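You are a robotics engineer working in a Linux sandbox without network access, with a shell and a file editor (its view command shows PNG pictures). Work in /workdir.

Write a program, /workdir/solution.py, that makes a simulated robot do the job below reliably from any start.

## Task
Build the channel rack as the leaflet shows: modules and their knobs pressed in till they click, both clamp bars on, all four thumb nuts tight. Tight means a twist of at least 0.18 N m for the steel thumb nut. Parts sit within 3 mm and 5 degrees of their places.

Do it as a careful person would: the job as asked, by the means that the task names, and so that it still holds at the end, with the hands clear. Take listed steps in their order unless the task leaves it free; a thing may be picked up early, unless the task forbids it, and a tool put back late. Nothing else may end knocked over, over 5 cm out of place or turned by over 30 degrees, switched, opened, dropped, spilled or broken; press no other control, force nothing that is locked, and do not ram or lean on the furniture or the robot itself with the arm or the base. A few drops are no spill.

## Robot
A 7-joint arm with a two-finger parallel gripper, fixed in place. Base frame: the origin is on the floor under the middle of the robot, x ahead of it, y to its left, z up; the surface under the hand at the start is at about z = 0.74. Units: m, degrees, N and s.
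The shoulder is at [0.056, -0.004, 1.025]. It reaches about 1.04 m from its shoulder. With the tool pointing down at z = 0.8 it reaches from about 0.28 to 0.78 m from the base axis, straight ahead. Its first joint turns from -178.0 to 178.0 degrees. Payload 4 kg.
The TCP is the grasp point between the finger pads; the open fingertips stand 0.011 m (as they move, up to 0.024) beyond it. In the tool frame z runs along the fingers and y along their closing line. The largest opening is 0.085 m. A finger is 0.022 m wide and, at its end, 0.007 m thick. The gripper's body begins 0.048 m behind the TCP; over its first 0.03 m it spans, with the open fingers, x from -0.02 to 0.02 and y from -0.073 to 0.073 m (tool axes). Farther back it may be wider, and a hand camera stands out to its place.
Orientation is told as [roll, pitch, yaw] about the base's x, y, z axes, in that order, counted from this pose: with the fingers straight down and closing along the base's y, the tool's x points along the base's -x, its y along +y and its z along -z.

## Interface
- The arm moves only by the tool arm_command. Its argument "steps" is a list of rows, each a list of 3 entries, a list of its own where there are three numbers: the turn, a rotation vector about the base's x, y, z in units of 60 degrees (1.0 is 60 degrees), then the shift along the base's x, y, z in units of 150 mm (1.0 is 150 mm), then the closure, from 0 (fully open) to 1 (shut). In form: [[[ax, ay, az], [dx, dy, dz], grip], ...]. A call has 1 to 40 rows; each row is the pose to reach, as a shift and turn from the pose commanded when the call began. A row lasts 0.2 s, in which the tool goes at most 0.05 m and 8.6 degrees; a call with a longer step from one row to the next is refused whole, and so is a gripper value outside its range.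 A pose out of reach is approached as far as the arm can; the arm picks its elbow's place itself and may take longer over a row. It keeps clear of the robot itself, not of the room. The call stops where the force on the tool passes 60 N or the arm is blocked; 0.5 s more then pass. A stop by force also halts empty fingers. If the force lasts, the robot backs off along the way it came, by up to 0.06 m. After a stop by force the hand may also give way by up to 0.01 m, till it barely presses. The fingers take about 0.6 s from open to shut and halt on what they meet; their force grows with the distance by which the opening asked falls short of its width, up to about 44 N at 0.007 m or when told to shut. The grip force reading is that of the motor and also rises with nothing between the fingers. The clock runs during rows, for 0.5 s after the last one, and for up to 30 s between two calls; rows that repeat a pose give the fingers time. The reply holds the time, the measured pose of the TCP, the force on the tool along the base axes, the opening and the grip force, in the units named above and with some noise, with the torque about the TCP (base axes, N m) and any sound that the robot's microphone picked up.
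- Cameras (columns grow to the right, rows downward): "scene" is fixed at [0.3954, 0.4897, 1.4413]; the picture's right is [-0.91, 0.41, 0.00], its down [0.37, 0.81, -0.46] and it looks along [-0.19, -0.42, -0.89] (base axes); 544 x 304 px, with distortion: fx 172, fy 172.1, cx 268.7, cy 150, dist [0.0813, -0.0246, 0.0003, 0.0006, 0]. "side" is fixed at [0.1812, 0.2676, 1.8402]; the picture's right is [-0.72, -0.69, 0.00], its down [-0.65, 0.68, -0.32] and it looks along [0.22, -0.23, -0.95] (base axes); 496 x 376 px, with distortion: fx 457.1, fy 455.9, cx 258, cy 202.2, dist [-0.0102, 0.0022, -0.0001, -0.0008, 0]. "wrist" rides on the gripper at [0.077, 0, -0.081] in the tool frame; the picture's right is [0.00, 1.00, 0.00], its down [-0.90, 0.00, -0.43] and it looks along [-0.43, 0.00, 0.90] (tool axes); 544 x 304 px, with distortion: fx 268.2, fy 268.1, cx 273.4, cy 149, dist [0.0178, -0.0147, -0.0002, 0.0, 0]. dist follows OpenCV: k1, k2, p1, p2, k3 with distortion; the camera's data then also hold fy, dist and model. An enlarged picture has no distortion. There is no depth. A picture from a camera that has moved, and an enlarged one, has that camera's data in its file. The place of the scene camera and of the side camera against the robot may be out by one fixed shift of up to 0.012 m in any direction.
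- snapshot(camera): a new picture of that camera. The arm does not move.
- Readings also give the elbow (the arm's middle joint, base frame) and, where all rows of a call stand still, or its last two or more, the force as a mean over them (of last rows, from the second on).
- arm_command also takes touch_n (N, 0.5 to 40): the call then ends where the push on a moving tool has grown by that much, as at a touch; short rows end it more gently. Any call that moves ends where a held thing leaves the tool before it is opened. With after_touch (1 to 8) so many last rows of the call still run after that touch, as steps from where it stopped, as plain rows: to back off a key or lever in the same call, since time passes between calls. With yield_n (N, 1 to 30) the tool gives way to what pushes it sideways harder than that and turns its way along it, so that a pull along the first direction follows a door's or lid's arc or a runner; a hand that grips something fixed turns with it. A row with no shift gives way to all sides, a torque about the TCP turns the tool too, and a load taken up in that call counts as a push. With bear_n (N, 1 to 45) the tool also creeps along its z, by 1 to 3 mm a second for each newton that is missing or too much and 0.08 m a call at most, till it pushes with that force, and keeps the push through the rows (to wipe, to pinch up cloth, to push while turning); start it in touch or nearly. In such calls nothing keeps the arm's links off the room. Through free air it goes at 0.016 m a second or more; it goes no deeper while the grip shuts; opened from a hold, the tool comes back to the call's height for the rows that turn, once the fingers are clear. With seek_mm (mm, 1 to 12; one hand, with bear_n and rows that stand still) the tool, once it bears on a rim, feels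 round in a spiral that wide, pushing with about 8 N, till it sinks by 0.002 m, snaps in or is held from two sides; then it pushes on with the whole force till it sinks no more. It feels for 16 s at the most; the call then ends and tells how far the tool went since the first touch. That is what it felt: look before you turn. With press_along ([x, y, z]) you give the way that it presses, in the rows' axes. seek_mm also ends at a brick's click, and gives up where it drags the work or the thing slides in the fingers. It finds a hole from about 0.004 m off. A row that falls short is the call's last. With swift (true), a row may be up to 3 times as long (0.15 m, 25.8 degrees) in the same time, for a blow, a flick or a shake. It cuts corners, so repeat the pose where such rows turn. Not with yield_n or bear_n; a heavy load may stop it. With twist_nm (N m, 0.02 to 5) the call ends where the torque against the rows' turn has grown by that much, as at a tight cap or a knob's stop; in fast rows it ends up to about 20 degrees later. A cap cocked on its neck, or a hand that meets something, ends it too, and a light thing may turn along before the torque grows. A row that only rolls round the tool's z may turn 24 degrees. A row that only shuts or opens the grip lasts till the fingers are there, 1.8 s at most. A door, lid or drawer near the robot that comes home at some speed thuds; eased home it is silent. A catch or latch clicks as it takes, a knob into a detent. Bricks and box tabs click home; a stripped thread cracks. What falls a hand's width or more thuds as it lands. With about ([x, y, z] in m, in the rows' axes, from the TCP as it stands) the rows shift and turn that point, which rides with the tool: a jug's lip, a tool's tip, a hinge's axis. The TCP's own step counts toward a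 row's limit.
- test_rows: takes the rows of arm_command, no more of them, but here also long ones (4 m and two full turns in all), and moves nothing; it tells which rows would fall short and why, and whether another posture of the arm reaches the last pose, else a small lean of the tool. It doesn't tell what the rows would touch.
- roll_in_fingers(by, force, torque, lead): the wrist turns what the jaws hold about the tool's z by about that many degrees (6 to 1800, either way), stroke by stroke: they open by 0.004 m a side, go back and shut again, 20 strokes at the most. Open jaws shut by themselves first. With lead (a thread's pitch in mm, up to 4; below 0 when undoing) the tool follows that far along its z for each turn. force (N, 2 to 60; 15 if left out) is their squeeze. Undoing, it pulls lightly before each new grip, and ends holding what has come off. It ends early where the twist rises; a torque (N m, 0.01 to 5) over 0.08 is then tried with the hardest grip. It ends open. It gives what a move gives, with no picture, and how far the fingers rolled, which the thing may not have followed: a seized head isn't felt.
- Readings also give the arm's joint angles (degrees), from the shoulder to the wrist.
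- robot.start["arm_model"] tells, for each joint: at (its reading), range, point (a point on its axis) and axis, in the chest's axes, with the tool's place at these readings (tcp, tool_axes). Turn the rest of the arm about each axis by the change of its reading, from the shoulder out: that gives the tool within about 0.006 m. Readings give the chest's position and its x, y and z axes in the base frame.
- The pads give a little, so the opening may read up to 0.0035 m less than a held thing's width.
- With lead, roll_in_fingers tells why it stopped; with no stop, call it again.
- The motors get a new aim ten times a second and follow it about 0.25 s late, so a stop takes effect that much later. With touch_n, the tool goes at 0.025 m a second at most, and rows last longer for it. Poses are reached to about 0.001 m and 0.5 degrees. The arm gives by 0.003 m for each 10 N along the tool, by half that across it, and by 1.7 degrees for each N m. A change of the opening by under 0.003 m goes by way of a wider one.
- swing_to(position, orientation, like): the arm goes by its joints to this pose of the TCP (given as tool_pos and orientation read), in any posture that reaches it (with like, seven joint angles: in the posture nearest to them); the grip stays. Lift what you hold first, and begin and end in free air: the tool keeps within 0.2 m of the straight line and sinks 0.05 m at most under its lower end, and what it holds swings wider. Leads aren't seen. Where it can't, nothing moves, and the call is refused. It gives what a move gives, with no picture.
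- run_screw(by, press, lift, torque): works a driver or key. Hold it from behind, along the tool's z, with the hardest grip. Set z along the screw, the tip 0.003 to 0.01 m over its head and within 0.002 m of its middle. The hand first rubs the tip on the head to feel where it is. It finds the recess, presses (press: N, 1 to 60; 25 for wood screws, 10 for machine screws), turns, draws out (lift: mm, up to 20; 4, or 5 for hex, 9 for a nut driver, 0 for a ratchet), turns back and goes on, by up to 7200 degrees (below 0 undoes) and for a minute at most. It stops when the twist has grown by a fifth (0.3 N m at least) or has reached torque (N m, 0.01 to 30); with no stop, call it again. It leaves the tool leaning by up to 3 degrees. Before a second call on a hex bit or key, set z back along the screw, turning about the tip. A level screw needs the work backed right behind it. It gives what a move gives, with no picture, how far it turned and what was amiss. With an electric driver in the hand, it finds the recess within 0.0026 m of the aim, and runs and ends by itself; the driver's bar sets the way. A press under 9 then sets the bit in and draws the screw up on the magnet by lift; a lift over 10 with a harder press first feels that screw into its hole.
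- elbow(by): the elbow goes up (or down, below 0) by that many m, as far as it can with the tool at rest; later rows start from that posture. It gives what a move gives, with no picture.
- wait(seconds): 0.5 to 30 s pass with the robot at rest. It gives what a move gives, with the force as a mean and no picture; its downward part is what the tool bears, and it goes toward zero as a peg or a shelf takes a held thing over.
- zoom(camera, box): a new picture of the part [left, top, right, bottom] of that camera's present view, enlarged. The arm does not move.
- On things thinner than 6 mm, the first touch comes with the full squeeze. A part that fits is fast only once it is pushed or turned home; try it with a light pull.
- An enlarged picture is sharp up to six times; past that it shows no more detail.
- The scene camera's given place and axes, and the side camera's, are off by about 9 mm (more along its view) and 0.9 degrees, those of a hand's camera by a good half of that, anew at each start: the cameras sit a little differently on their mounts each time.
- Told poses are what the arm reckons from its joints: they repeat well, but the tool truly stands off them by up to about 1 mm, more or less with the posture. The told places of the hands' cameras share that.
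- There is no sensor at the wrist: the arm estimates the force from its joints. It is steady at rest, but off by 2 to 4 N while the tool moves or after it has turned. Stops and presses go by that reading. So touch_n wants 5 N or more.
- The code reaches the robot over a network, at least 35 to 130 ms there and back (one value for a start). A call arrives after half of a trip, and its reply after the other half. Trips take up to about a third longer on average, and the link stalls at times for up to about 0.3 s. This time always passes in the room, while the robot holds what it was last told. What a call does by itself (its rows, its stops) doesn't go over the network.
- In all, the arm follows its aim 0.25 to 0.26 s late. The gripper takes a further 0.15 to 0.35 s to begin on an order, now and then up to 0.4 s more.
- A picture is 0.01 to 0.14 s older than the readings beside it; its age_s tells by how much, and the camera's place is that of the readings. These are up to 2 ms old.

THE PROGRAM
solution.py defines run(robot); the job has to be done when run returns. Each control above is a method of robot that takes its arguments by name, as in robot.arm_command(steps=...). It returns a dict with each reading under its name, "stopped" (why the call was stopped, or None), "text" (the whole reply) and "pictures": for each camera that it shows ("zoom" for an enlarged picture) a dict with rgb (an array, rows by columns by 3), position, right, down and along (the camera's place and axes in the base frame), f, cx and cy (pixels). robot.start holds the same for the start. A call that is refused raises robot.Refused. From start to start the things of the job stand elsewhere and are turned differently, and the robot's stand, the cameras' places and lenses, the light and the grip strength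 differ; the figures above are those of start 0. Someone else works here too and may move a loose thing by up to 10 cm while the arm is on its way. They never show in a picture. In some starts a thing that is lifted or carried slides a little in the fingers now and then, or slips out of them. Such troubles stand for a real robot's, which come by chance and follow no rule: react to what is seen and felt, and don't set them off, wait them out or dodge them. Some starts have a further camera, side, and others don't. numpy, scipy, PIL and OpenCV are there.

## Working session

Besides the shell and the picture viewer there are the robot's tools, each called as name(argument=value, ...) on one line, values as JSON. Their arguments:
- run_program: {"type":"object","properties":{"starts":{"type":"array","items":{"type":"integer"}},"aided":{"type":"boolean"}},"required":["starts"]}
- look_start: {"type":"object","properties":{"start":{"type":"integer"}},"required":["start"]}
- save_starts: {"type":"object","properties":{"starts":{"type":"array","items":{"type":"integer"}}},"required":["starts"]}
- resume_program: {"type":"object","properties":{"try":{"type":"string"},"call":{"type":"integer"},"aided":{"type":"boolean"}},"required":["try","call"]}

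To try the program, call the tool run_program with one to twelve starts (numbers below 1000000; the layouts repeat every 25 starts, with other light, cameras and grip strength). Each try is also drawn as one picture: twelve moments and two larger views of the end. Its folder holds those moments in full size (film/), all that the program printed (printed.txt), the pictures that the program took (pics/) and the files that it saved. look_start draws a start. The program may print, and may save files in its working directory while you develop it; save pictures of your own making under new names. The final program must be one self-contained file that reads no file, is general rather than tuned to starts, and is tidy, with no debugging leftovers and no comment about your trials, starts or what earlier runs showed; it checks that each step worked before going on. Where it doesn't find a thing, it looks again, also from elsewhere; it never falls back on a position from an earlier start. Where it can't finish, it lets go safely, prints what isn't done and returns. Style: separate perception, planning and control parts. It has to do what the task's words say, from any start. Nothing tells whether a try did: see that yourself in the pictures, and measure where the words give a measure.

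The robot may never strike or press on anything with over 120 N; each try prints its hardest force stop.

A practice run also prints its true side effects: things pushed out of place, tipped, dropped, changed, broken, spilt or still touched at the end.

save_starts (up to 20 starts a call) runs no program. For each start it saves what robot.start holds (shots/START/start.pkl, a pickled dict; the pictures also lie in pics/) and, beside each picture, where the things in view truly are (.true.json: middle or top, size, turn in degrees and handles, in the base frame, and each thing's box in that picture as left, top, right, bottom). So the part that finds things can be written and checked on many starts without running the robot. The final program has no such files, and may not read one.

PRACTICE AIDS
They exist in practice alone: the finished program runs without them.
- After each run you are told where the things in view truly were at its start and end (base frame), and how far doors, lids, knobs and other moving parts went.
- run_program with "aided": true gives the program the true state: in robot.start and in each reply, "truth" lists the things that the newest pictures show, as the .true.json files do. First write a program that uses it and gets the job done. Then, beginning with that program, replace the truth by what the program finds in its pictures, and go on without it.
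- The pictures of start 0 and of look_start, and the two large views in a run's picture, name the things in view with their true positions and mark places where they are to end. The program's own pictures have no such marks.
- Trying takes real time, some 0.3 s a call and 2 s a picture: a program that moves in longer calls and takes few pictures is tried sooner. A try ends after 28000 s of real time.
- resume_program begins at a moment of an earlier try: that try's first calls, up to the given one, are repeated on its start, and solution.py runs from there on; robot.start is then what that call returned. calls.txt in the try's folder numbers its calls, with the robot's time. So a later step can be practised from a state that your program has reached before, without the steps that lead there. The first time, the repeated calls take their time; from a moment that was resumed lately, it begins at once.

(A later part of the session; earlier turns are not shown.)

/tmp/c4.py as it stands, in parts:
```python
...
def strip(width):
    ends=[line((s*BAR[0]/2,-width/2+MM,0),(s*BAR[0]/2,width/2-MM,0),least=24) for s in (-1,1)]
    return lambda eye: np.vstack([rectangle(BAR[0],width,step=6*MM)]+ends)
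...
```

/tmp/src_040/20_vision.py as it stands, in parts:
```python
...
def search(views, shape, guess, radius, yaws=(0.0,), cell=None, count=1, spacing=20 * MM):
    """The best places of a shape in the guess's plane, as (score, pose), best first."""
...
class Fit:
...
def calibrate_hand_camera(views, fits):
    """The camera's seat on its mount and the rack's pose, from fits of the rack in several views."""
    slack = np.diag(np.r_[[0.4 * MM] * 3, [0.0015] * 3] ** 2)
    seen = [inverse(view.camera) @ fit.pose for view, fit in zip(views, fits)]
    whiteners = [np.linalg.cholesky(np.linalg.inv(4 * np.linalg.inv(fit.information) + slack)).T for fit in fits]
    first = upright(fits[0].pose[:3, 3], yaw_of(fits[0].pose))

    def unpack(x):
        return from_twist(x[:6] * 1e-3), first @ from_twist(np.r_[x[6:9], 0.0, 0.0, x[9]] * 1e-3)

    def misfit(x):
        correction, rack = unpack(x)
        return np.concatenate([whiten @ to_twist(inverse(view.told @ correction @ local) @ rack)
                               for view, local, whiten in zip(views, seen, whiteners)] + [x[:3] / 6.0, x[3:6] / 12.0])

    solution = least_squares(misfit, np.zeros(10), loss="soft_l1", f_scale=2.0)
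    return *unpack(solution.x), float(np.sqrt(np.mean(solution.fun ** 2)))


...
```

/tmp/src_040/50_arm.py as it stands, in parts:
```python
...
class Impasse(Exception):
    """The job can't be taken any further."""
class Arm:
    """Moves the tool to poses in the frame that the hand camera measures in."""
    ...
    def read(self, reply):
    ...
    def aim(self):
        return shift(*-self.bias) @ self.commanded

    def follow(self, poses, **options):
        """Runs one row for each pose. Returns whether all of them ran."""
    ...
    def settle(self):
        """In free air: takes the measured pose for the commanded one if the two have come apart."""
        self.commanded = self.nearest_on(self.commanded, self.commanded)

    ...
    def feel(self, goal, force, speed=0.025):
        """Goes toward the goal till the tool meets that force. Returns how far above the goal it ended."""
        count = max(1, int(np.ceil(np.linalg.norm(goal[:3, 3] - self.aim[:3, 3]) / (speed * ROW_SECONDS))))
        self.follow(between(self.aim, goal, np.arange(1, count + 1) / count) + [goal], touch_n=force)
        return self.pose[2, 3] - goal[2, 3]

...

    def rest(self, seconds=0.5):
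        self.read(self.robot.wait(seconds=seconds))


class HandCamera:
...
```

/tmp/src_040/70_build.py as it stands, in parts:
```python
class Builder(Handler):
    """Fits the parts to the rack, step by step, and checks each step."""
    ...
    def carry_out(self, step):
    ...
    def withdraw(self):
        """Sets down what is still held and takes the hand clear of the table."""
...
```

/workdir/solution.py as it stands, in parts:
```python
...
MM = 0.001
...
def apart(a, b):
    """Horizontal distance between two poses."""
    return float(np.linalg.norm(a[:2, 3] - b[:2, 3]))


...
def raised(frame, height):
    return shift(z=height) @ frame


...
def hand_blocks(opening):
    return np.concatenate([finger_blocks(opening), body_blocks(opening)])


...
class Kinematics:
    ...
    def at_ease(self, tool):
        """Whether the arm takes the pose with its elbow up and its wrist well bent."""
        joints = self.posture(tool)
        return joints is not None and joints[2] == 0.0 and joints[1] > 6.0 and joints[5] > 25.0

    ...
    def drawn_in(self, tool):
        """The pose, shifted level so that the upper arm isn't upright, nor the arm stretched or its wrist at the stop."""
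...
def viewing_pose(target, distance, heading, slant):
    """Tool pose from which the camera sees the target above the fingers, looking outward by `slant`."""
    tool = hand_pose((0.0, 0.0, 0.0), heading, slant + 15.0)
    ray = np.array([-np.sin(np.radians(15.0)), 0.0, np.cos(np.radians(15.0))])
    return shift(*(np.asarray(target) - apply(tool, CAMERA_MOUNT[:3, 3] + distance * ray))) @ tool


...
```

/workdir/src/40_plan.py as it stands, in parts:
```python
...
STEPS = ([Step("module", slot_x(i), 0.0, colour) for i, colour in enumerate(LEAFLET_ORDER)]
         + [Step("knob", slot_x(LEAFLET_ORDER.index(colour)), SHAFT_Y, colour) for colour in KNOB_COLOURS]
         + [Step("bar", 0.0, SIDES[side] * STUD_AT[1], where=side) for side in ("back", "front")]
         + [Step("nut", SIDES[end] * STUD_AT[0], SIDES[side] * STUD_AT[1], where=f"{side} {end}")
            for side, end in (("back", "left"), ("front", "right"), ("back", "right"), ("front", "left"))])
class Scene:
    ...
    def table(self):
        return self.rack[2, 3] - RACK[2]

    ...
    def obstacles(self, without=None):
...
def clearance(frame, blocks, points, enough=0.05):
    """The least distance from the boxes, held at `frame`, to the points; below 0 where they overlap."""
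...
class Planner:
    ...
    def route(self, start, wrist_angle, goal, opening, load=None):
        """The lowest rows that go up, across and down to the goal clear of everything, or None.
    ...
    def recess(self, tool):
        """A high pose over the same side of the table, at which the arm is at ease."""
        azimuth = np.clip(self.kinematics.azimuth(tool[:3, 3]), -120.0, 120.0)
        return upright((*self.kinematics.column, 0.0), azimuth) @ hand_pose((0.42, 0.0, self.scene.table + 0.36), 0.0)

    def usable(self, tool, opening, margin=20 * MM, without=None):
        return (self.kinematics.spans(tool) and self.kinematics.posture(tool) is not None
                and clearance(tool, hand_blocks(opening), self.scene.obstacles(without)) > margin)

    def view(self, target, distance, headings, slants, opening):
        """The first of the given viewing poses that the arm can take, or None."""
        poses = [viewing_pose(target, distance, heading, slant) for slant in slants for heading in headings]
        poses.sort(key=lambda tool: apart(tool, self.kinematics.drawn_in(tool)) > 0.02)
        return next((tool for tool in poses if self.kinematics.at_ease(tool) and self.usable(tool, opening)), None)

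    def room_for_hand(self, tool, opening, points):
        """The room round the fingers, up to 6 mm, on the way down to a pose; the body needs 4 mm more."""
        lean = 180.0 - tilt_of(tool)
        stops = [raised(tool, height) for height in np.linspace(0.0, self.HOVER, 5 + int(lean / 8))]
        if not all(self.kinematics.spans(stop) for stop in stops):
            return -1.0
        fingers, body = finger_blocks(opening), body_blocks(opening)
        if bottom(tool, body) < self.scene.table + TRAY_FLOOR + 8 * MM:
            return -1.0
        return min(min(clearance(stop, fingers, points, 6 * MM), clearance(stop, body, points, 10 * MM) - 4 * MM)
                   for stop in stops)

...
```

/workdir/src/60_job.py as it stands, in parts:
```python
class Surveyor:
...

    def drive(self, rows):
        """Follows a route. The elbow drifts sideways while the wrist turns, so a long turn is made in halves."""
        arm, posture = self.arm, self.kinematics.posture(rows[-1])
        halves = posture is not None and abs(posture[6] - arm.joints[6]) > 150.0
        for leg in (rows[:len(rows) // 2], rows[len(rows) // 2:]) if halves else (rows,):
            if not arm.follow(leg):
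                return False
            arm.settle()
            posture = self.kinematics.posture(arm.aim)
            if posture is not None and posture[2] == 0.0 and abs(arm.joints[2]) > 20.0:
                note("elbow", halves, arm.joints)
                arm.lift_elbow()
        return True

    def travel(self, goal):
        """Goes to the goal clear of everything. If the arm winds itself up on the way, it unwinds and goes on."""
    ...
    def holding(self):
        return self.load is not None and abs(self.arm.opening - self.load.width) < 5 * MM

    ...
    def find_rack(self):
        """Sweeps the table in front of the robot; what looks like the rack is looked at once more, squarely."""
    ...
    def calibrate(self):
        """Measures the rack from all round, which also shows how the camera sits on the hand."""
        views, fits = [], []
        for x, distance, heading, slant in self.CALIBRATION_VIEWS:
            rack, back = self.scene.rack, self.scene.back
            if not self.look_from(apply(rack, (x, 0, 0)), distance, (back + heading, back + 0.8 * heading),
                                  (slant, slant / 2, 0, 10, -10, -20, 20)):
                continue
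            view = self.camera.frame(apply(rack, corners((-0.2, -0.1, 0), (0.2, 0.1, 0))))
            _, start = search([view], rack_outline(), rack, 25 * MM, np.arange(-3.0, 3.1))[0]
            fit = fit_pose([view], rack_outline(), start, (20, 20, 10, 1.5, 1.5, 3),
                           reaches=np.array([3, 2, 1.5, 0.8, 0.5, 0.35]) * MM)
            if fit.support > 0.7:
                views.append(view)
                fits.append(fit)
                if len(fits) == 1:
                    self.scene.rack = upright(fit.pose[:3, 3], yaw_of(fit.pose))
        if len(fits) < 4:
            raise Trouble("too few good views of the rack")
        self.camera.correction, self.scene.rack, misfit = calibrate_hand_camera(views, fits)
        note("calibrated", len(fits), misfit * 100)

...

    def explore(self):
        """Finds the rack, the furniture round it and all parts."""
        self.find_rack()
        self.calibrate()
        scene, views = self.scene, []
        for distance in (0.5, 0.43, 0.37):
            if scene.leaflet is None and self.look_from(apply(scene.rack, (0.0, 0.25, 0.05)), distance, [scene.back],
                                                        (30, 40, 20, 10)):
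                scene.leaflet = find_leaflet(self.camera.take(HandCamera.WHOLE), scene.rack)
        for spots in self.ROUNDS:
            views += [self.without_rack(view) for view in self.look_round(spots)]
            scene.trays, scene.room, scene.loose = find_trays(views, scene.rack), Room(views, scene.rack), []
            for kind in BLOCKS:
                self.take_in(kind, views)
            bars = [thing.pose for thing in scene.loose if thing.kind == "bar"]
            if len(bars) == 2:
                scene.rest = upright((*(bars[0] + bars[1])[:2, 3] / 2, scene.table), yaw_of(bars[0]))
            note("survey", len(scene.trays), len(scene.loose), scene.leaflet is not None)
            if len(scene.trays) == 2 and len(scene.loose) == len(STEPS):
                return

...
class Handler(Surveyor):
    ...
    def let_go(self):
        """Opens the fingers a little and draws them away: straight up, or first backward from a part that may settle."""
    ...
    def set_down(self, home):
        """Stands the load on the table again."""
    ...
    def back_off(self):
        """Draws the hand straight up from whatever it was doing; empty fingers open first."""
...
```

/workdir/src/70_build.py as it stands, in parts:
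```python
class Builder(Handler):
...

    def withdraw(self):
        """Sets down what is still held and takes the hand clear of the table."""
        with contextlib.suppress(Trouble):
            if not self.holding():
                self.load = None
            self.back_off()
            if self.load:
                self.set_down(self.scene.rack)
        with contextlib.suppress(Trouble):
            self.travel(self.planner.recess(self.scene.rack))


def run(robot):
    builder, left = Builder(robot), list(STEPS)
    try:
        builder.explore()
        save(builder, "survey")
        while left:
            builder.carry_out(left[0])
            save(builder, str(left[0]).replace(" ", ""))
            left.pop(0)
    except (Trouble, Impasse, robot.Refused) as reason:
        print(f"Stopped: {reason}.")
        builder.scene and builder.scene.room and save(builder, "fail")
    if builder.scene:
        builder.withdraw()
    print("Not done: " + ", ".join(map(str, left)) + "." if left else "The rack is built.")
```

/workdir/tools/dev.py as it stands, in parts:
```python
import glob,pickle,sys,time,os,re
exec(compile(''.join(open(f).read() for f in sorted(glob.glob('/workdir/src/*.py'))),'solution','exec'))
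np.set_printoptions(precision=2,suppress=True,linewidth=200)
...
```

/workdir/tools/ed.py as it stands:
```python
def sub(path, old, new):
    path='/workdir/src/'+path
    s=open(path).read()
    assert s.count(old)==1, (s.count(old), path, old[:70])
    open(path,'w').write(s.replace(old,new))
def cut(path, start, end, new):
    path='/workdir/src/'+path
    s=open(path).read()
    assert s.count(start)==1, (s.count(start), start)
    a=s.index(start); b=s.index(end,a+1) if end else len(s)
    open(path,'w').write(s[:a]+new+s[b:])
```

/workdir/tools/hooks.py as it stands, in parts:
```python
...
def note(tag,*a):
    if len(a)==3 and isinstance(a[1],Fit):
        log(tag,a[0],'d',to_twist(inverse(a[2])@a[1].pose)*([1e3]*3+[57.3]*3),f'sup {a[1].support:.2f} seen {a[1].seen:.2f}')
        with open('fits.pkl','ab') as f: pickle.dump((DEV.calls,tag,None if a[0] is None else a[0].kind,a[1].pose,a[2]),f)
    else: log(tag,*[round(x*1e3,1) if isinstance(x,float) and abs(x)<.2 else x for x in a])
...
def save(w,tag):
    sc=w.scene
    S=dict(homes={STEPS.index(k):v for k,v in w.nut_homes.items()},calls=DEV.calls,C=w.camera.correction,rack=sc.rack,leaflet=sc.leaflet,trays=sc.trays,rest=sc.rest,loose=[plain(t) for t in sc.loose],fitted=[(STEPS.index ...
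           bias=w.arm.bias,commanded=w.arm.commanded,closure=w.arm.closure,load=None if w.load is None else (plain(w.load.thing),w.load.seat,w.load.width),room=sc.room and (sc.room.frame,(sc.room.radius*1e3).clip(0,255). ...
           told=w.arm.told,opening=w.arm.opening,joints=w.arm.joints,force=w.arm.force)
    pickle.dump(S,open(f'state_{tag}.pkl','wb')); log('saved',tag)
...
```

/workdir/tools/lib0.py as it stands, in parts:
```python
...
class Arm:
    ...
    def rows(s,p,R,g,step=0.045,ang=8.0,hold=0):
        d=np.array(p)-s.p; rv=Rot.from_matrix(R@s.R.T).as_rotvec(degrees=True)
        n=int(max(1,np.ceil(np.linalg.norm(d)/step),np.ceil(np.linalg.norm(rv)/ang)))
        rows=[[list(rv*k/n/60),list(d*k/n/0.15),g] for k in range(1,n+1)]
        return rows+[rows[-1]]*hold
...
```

```bash
cd /workdir; cat > /tmp/e4.py <<'E'
exec(open('/workdir/tools/ed.py').read())
cut('60_job.py','    def drive(self, rows):','            arm.settle()','''    def drive(self, rows):
        """Follows a route. The elbow drifts sideways while the wrist winds up, so it is lifted between the legs."""
        arm, posture = self.arm, self.kinematics.posture(rows[-1])
        winding = abs(posture[6] - arm.joints[6]) if posture is not None and abs(posture[6]) > 100.0 else 0.0
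        for leg in np.array_split(rows, 1 + int(winding / 50.0)):
            if not arm.follow(list(leg)):
                return False
''')
sub('60_job.py','''                note("elbow", halves, arm.joints)
''','''                abs(arm.joints[2]) > 45 and note("elbow", arm.joints)
''')
cut('40_plan.py','    def usable(self, tool','    def room_for_hand(','''    def view(self, target, distance, headings, slants, opening):
        """The first of the given viewing poses that the arm can take, or None."""
        poses = [viewing_pose(target, distance, heading, slant) for slant in slants for heading in headings]
        poses.sort(key=lambda tool: apart(tool, self.kinematics.drawn_in(tool)) > 0.02)
        blocks, points = hand_blocks(opening), self.scene.obstacles()
        return next((tool for tool in poses
                     if self.kinematics.at_ease(tool) and clearance(tool, blocks, points) > 20 * MM), None)

''')
sub('50_arm.py','''
    def rest(self, seconds=0.5):
        self.read(self.robot.wait(seconds=seconds))
''','')
sub('20_vision.py','''    solution = least_squares(misfit, np.zeros(10), loss="soft_l1", f_scale=2.0)
    return *unpack(solution.x), float(np.sqrt(np.mean(solution.fun ** 2)))
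''','''    return unpack(least_squares(misfit, np.zeros(10), loss="soft_l1", f_scale=2.0).x)
''')
sub('60_job.py','''self.scene.rack, misfit = calibrate_hand_camera(views, fits)
        note("calibrated", len(fits), misfit * 100)''','''self.scene.rack = calibrate_hand_camera(views, fits)
        note("calibrated", len(fits))''')
sub('60_job.py','''    def explore(self):
        """Finds the rack, the furniture round it and all parts."""
        self.find_rack()
        self.calibrate()
        scene, views = self.scene, []
''','''    def take_bearings(self):
        for _ in range(3):
            try:
                self.find_rack()
                self.calibrate()
                return
            except Trouble as trouble:
                print(f"rack: {trouble}")
        raise Impasse("the rack could not be measured")

    def explore(self):
        """Finds the rack, the furniture round it and all parts."""
        self.take_bearings()
        scene, views = self.scene, []
''')
cut('70_build.py','    def withdraw(self):',None,'''    def withdraw(self):
        """Sets down what is still held, on a free spot or else straight below, and takes the hand clear of the table."""
        arm = self.arm
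        if not self.holding():
            self.load = None
        with contextlib.suppress(Trouble):
            self.back_off()
            if self.load:
                self.set_down(self.scene.rack)
        with contextlib.suppress(Trouble):
            if self.holding():
                arm.feel(raised(arm.aim, self.scene.table - arm.aim[2, 3]), 6.0)
                self.let_go()
            self.travel(self.planner.recess(self.scene.rack))


def run(robot):
    builder, left = Builder(robot), list(STEPS)
    try:
        builder.explore()
        save(builder, "survey")
        while left:
            builder.carry_out(left[0])
            save(builder, str(left[0]).replace(" ", ""))
            left.pop(0)
    except Exception as reason:
        print(f"Stopped: {reason}.")
        note("STOPPED", traceback.format_exc())
        builder.scene and builder.scene.room and save(builder, "fail")
    if builder.scene:
        builder.withdraw()
    print("Not done: " + ", ".join(map(str, left)) + "." if left else "The rack is built.")
''')
E
python3 /tmp/e4.py; cat >> tools/hooks.py <<'E'
Arm.rest=lambda self,seconds=.5: self.read(self.robot.wait(seconds=seconds))
E
cat > final.py <<'E'
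import glob,re,ast,sys,collections
parts=[]
for f in sorted(glob.glob('/workdir/src/*.py')):
    L=[l for l in open(f).read().split('\n') if not re.search(r'\b(note|save)\(',l)]
    parts.append('\n'.join(L).strip('\n'))
s=re.sub(r'\n{4,}','\n\n\n','\n\n\n'.join(parts))+'\n'
tree=ast.parse(s); open('/workdir/solution.py','w').write(s)
uses=collections.Counter(n.id if isinstance(n,ast.Name) else n.attr for n in ast.walk(tree) if isinstance(n,(ast.Name,ast.Attribute)) and isinstance(n.ctx,ast.Load))
defs={n.name for n in ast.walk(tree) if isinstance(n,(ast.FunctionDef,ast.ClassDef))}|{n.id if isinstance(n,ast.Name) else n.attr for n in ast.walk(tree) if isinstance(n,(ast.Name,ast.Attribute)) and isinstance(n.ctx,ast.Store)}
print('unused:',sorted(d for d in defs if not uses[d]))
import builtins
imported={a.asname or a.name for n in ast.walk(tree) if isinstance(n,(ast.Import,ast.ImportFrom)) for a in n.names}
args={a.arg for n in ast.walk(tree) if isinstance(n,ast.arguments) for a in n.args+([n.vararg] if n.vararg else [])+([n.kwarg] if n.kwarg else [])}|{n.name for n in ast.walk(tree) if isinstance(n,ast.ExceptHandler)}
print('undefined:',{n.id for n in ast.walk(tree) if isinstance(n,ast.Name)}-defs-imported-args-set(dir(builtins)),'unused imports:',[i for i in imported if not uses[i]])
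for fn in ast.walk(tree):
    if isinstance(fn,ast.FunctionDef):
        loads={n.id for n in ast.walk(fn) if isinstance(n,ast.Name) and isinstance(n.ctx,ast.Load)}
        stores={n.id for n in ast.walk(fn) if isinstance(n,ast.Name) and isinstance(n.ctx,ast.Store)}|{a.arg for a in fn.args.args}
        u=stores-loads-{'_','self','eye'}
        if u: print('unused local',fn.name,u)
for i,l in enumerate(s.split('\n'),1):
    if len(l)>126: print('long',i,len(l),l.strip()[:60])
print(len(s.split('\n')),'lines')
E
python3 final.py
```

```text
unused: ['STUD_RADIUS', '_', '__call__', '__str__', 'run']
undefined: set() unused imports: []
long 907 128 fits = [fit_pose(near, tray_outline, start, (2, 2, 0.5, 0.01
long 1598 141 yield cost + abs(roll) / 3 + 0.8 * (depths[0] - depth) + 0.3
long 1689 128 return [joints for a, b in legs for joints in np.linspace(a,
long 1751 128 grip.direct = not thing.fallen and self.delivery(thing.kind,
long 1787 129 for (aside, x), lean, along, heading, flip in itertools.prod
long 2277 128 if self.look_from(middle, distance, azimuth + heading + np.a
long 2284 142 thing = Thing(kind, fit.pose, paint(views, fit.pose, PAINT_S
2721 lines
```

```bash
cd /workdir; ls; cat final.py; wc -l src/*; python3 final.py
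```

```text
__pycache__
exp1.py
exp10.py
exp11.py
exp12.py
exp13.py
exp14.py
exp15.py
exp16.py
exp2.py
exp3.py
exp4.py
exp5.py
exp6.py
exp7.py
exp8.py
exp9.py
final.py
main.py
mk.sh
mkm.sh
pics
runs
shots
solution.py
src
start0
tools
view
import glob,re,ast,sys,collections
parts=[]
for f in sorted(glob.glob('/workdir/src/*.py')):
    L=[l for l in open(f).read().split('\n') if not re.search(r'\b(note|save)\(',l)]
    parts.append('\n'.join(L).strip('\n'))
s=re.sub(r'\n{4,}','\n\n\n','\n\n\n'.join(parts))+'\n'
tree=ast.parse(s); open('/workdir/solution.py','w').write(s)
uses=collections.Counter(n.id if isinstance(n,ast.Name) else n.attr for n in ast.walk(tree) if isinstance(n,(ast.Name,ast.Attribute)) and isinstance(n.ctx,ast.Load))
defs={n.name for n in ast.walk(tree) if isinstance(n,(ast.FunctionDef,ast.ClassDef))}|{n.id if isinstance(n,ast.Name) else n.attr for n in ast.walk(tree) if isinstance(n,(ast.Name,ast.Attribute)) and isinstance(n.ctx,ast.Store)}
print('unused:',sorted(d for d in defs if not uses[d]))
import builtins
imported={a.asname or a.name for n in ast.walk(tree) if isinstance(n,(ast.Import,ast.ImportFrom)) for a in n.names}
args={a.arg for n in ast.walk(tree) if isinstance(n,ast.arguments) for a in n.args+([n.vararg] if n.vararg else [])+([n.kwarg] if n.kwarg else [])}|{n.name for n in ast.walk(tree) if isinstance(n,ast.ExceptHandler)}
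print('undefined:',{n.id for n in ast.walk(tree) if isinstance(n,ast.Name)}-defs-imported-args-set(dir(builtins)),'unused imports:',[i for i in imported if not uses[i]])
for fn in ast.walk(tree):
    if isinstance(fn,ast.FunctionDef):
        loads={n.id for n in ast.walk(fn) if isinstance(n,ast.Name) and isinstance(n.ctx,ast.Load)}
        stores={n.id for n in ast.walk(fn) if isinstance(n,ast.Name) and isinstance(n.ctx,ast.Store)}|{a.arg for a in fn.args.args}
        u=stores-loads-{'_','self','eye'}
        if u: print('unused local',fn.name,u)
for i,l in enumerate(s.split('\n'),1):
    if len(l)>126: print('long',i,len(l),l.strip()[:60])
print(len(s.split('\n')),'lines')
   105 src/00_head.py
   367 src/10_parts.py
   495 src/20_vision.py
   238 src/25_fallen.py
   115 src/30_kin.py
   569 src/40_plan.py
   164 src/50_arm.py
   448 src/60_job.py
   258 src/70_build.py
  2759 total
unused: ['STUD_RADIUS', '_', '__call__', '__str__', 'run']
undefined: set() unused imports: []
long 907 128 fits = [fit_pose(near, tray_outline, start, (2, 2, 0.5, 0.01
long 1598 141 yield cost + abs(roll) / 3 + 0.8 * (depths[0] - depth) + 0.3
long 1689 128 return [joints for a, b in legs for joints in np.linspace(a,
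long 1751 128 grip.direct = not thing.fallen and self.delivery(thing.kind,
long 1787 129 for (aside, x), lean, along, heading, flip in itertools.prod
long 2277 128 if self.look_from(middle, distance, azimuth + heading + np.a
long 2284 142 thing = Thing(kind, fit.pose, paint(views, fit.pose, PAINT_S
2721 lines
```

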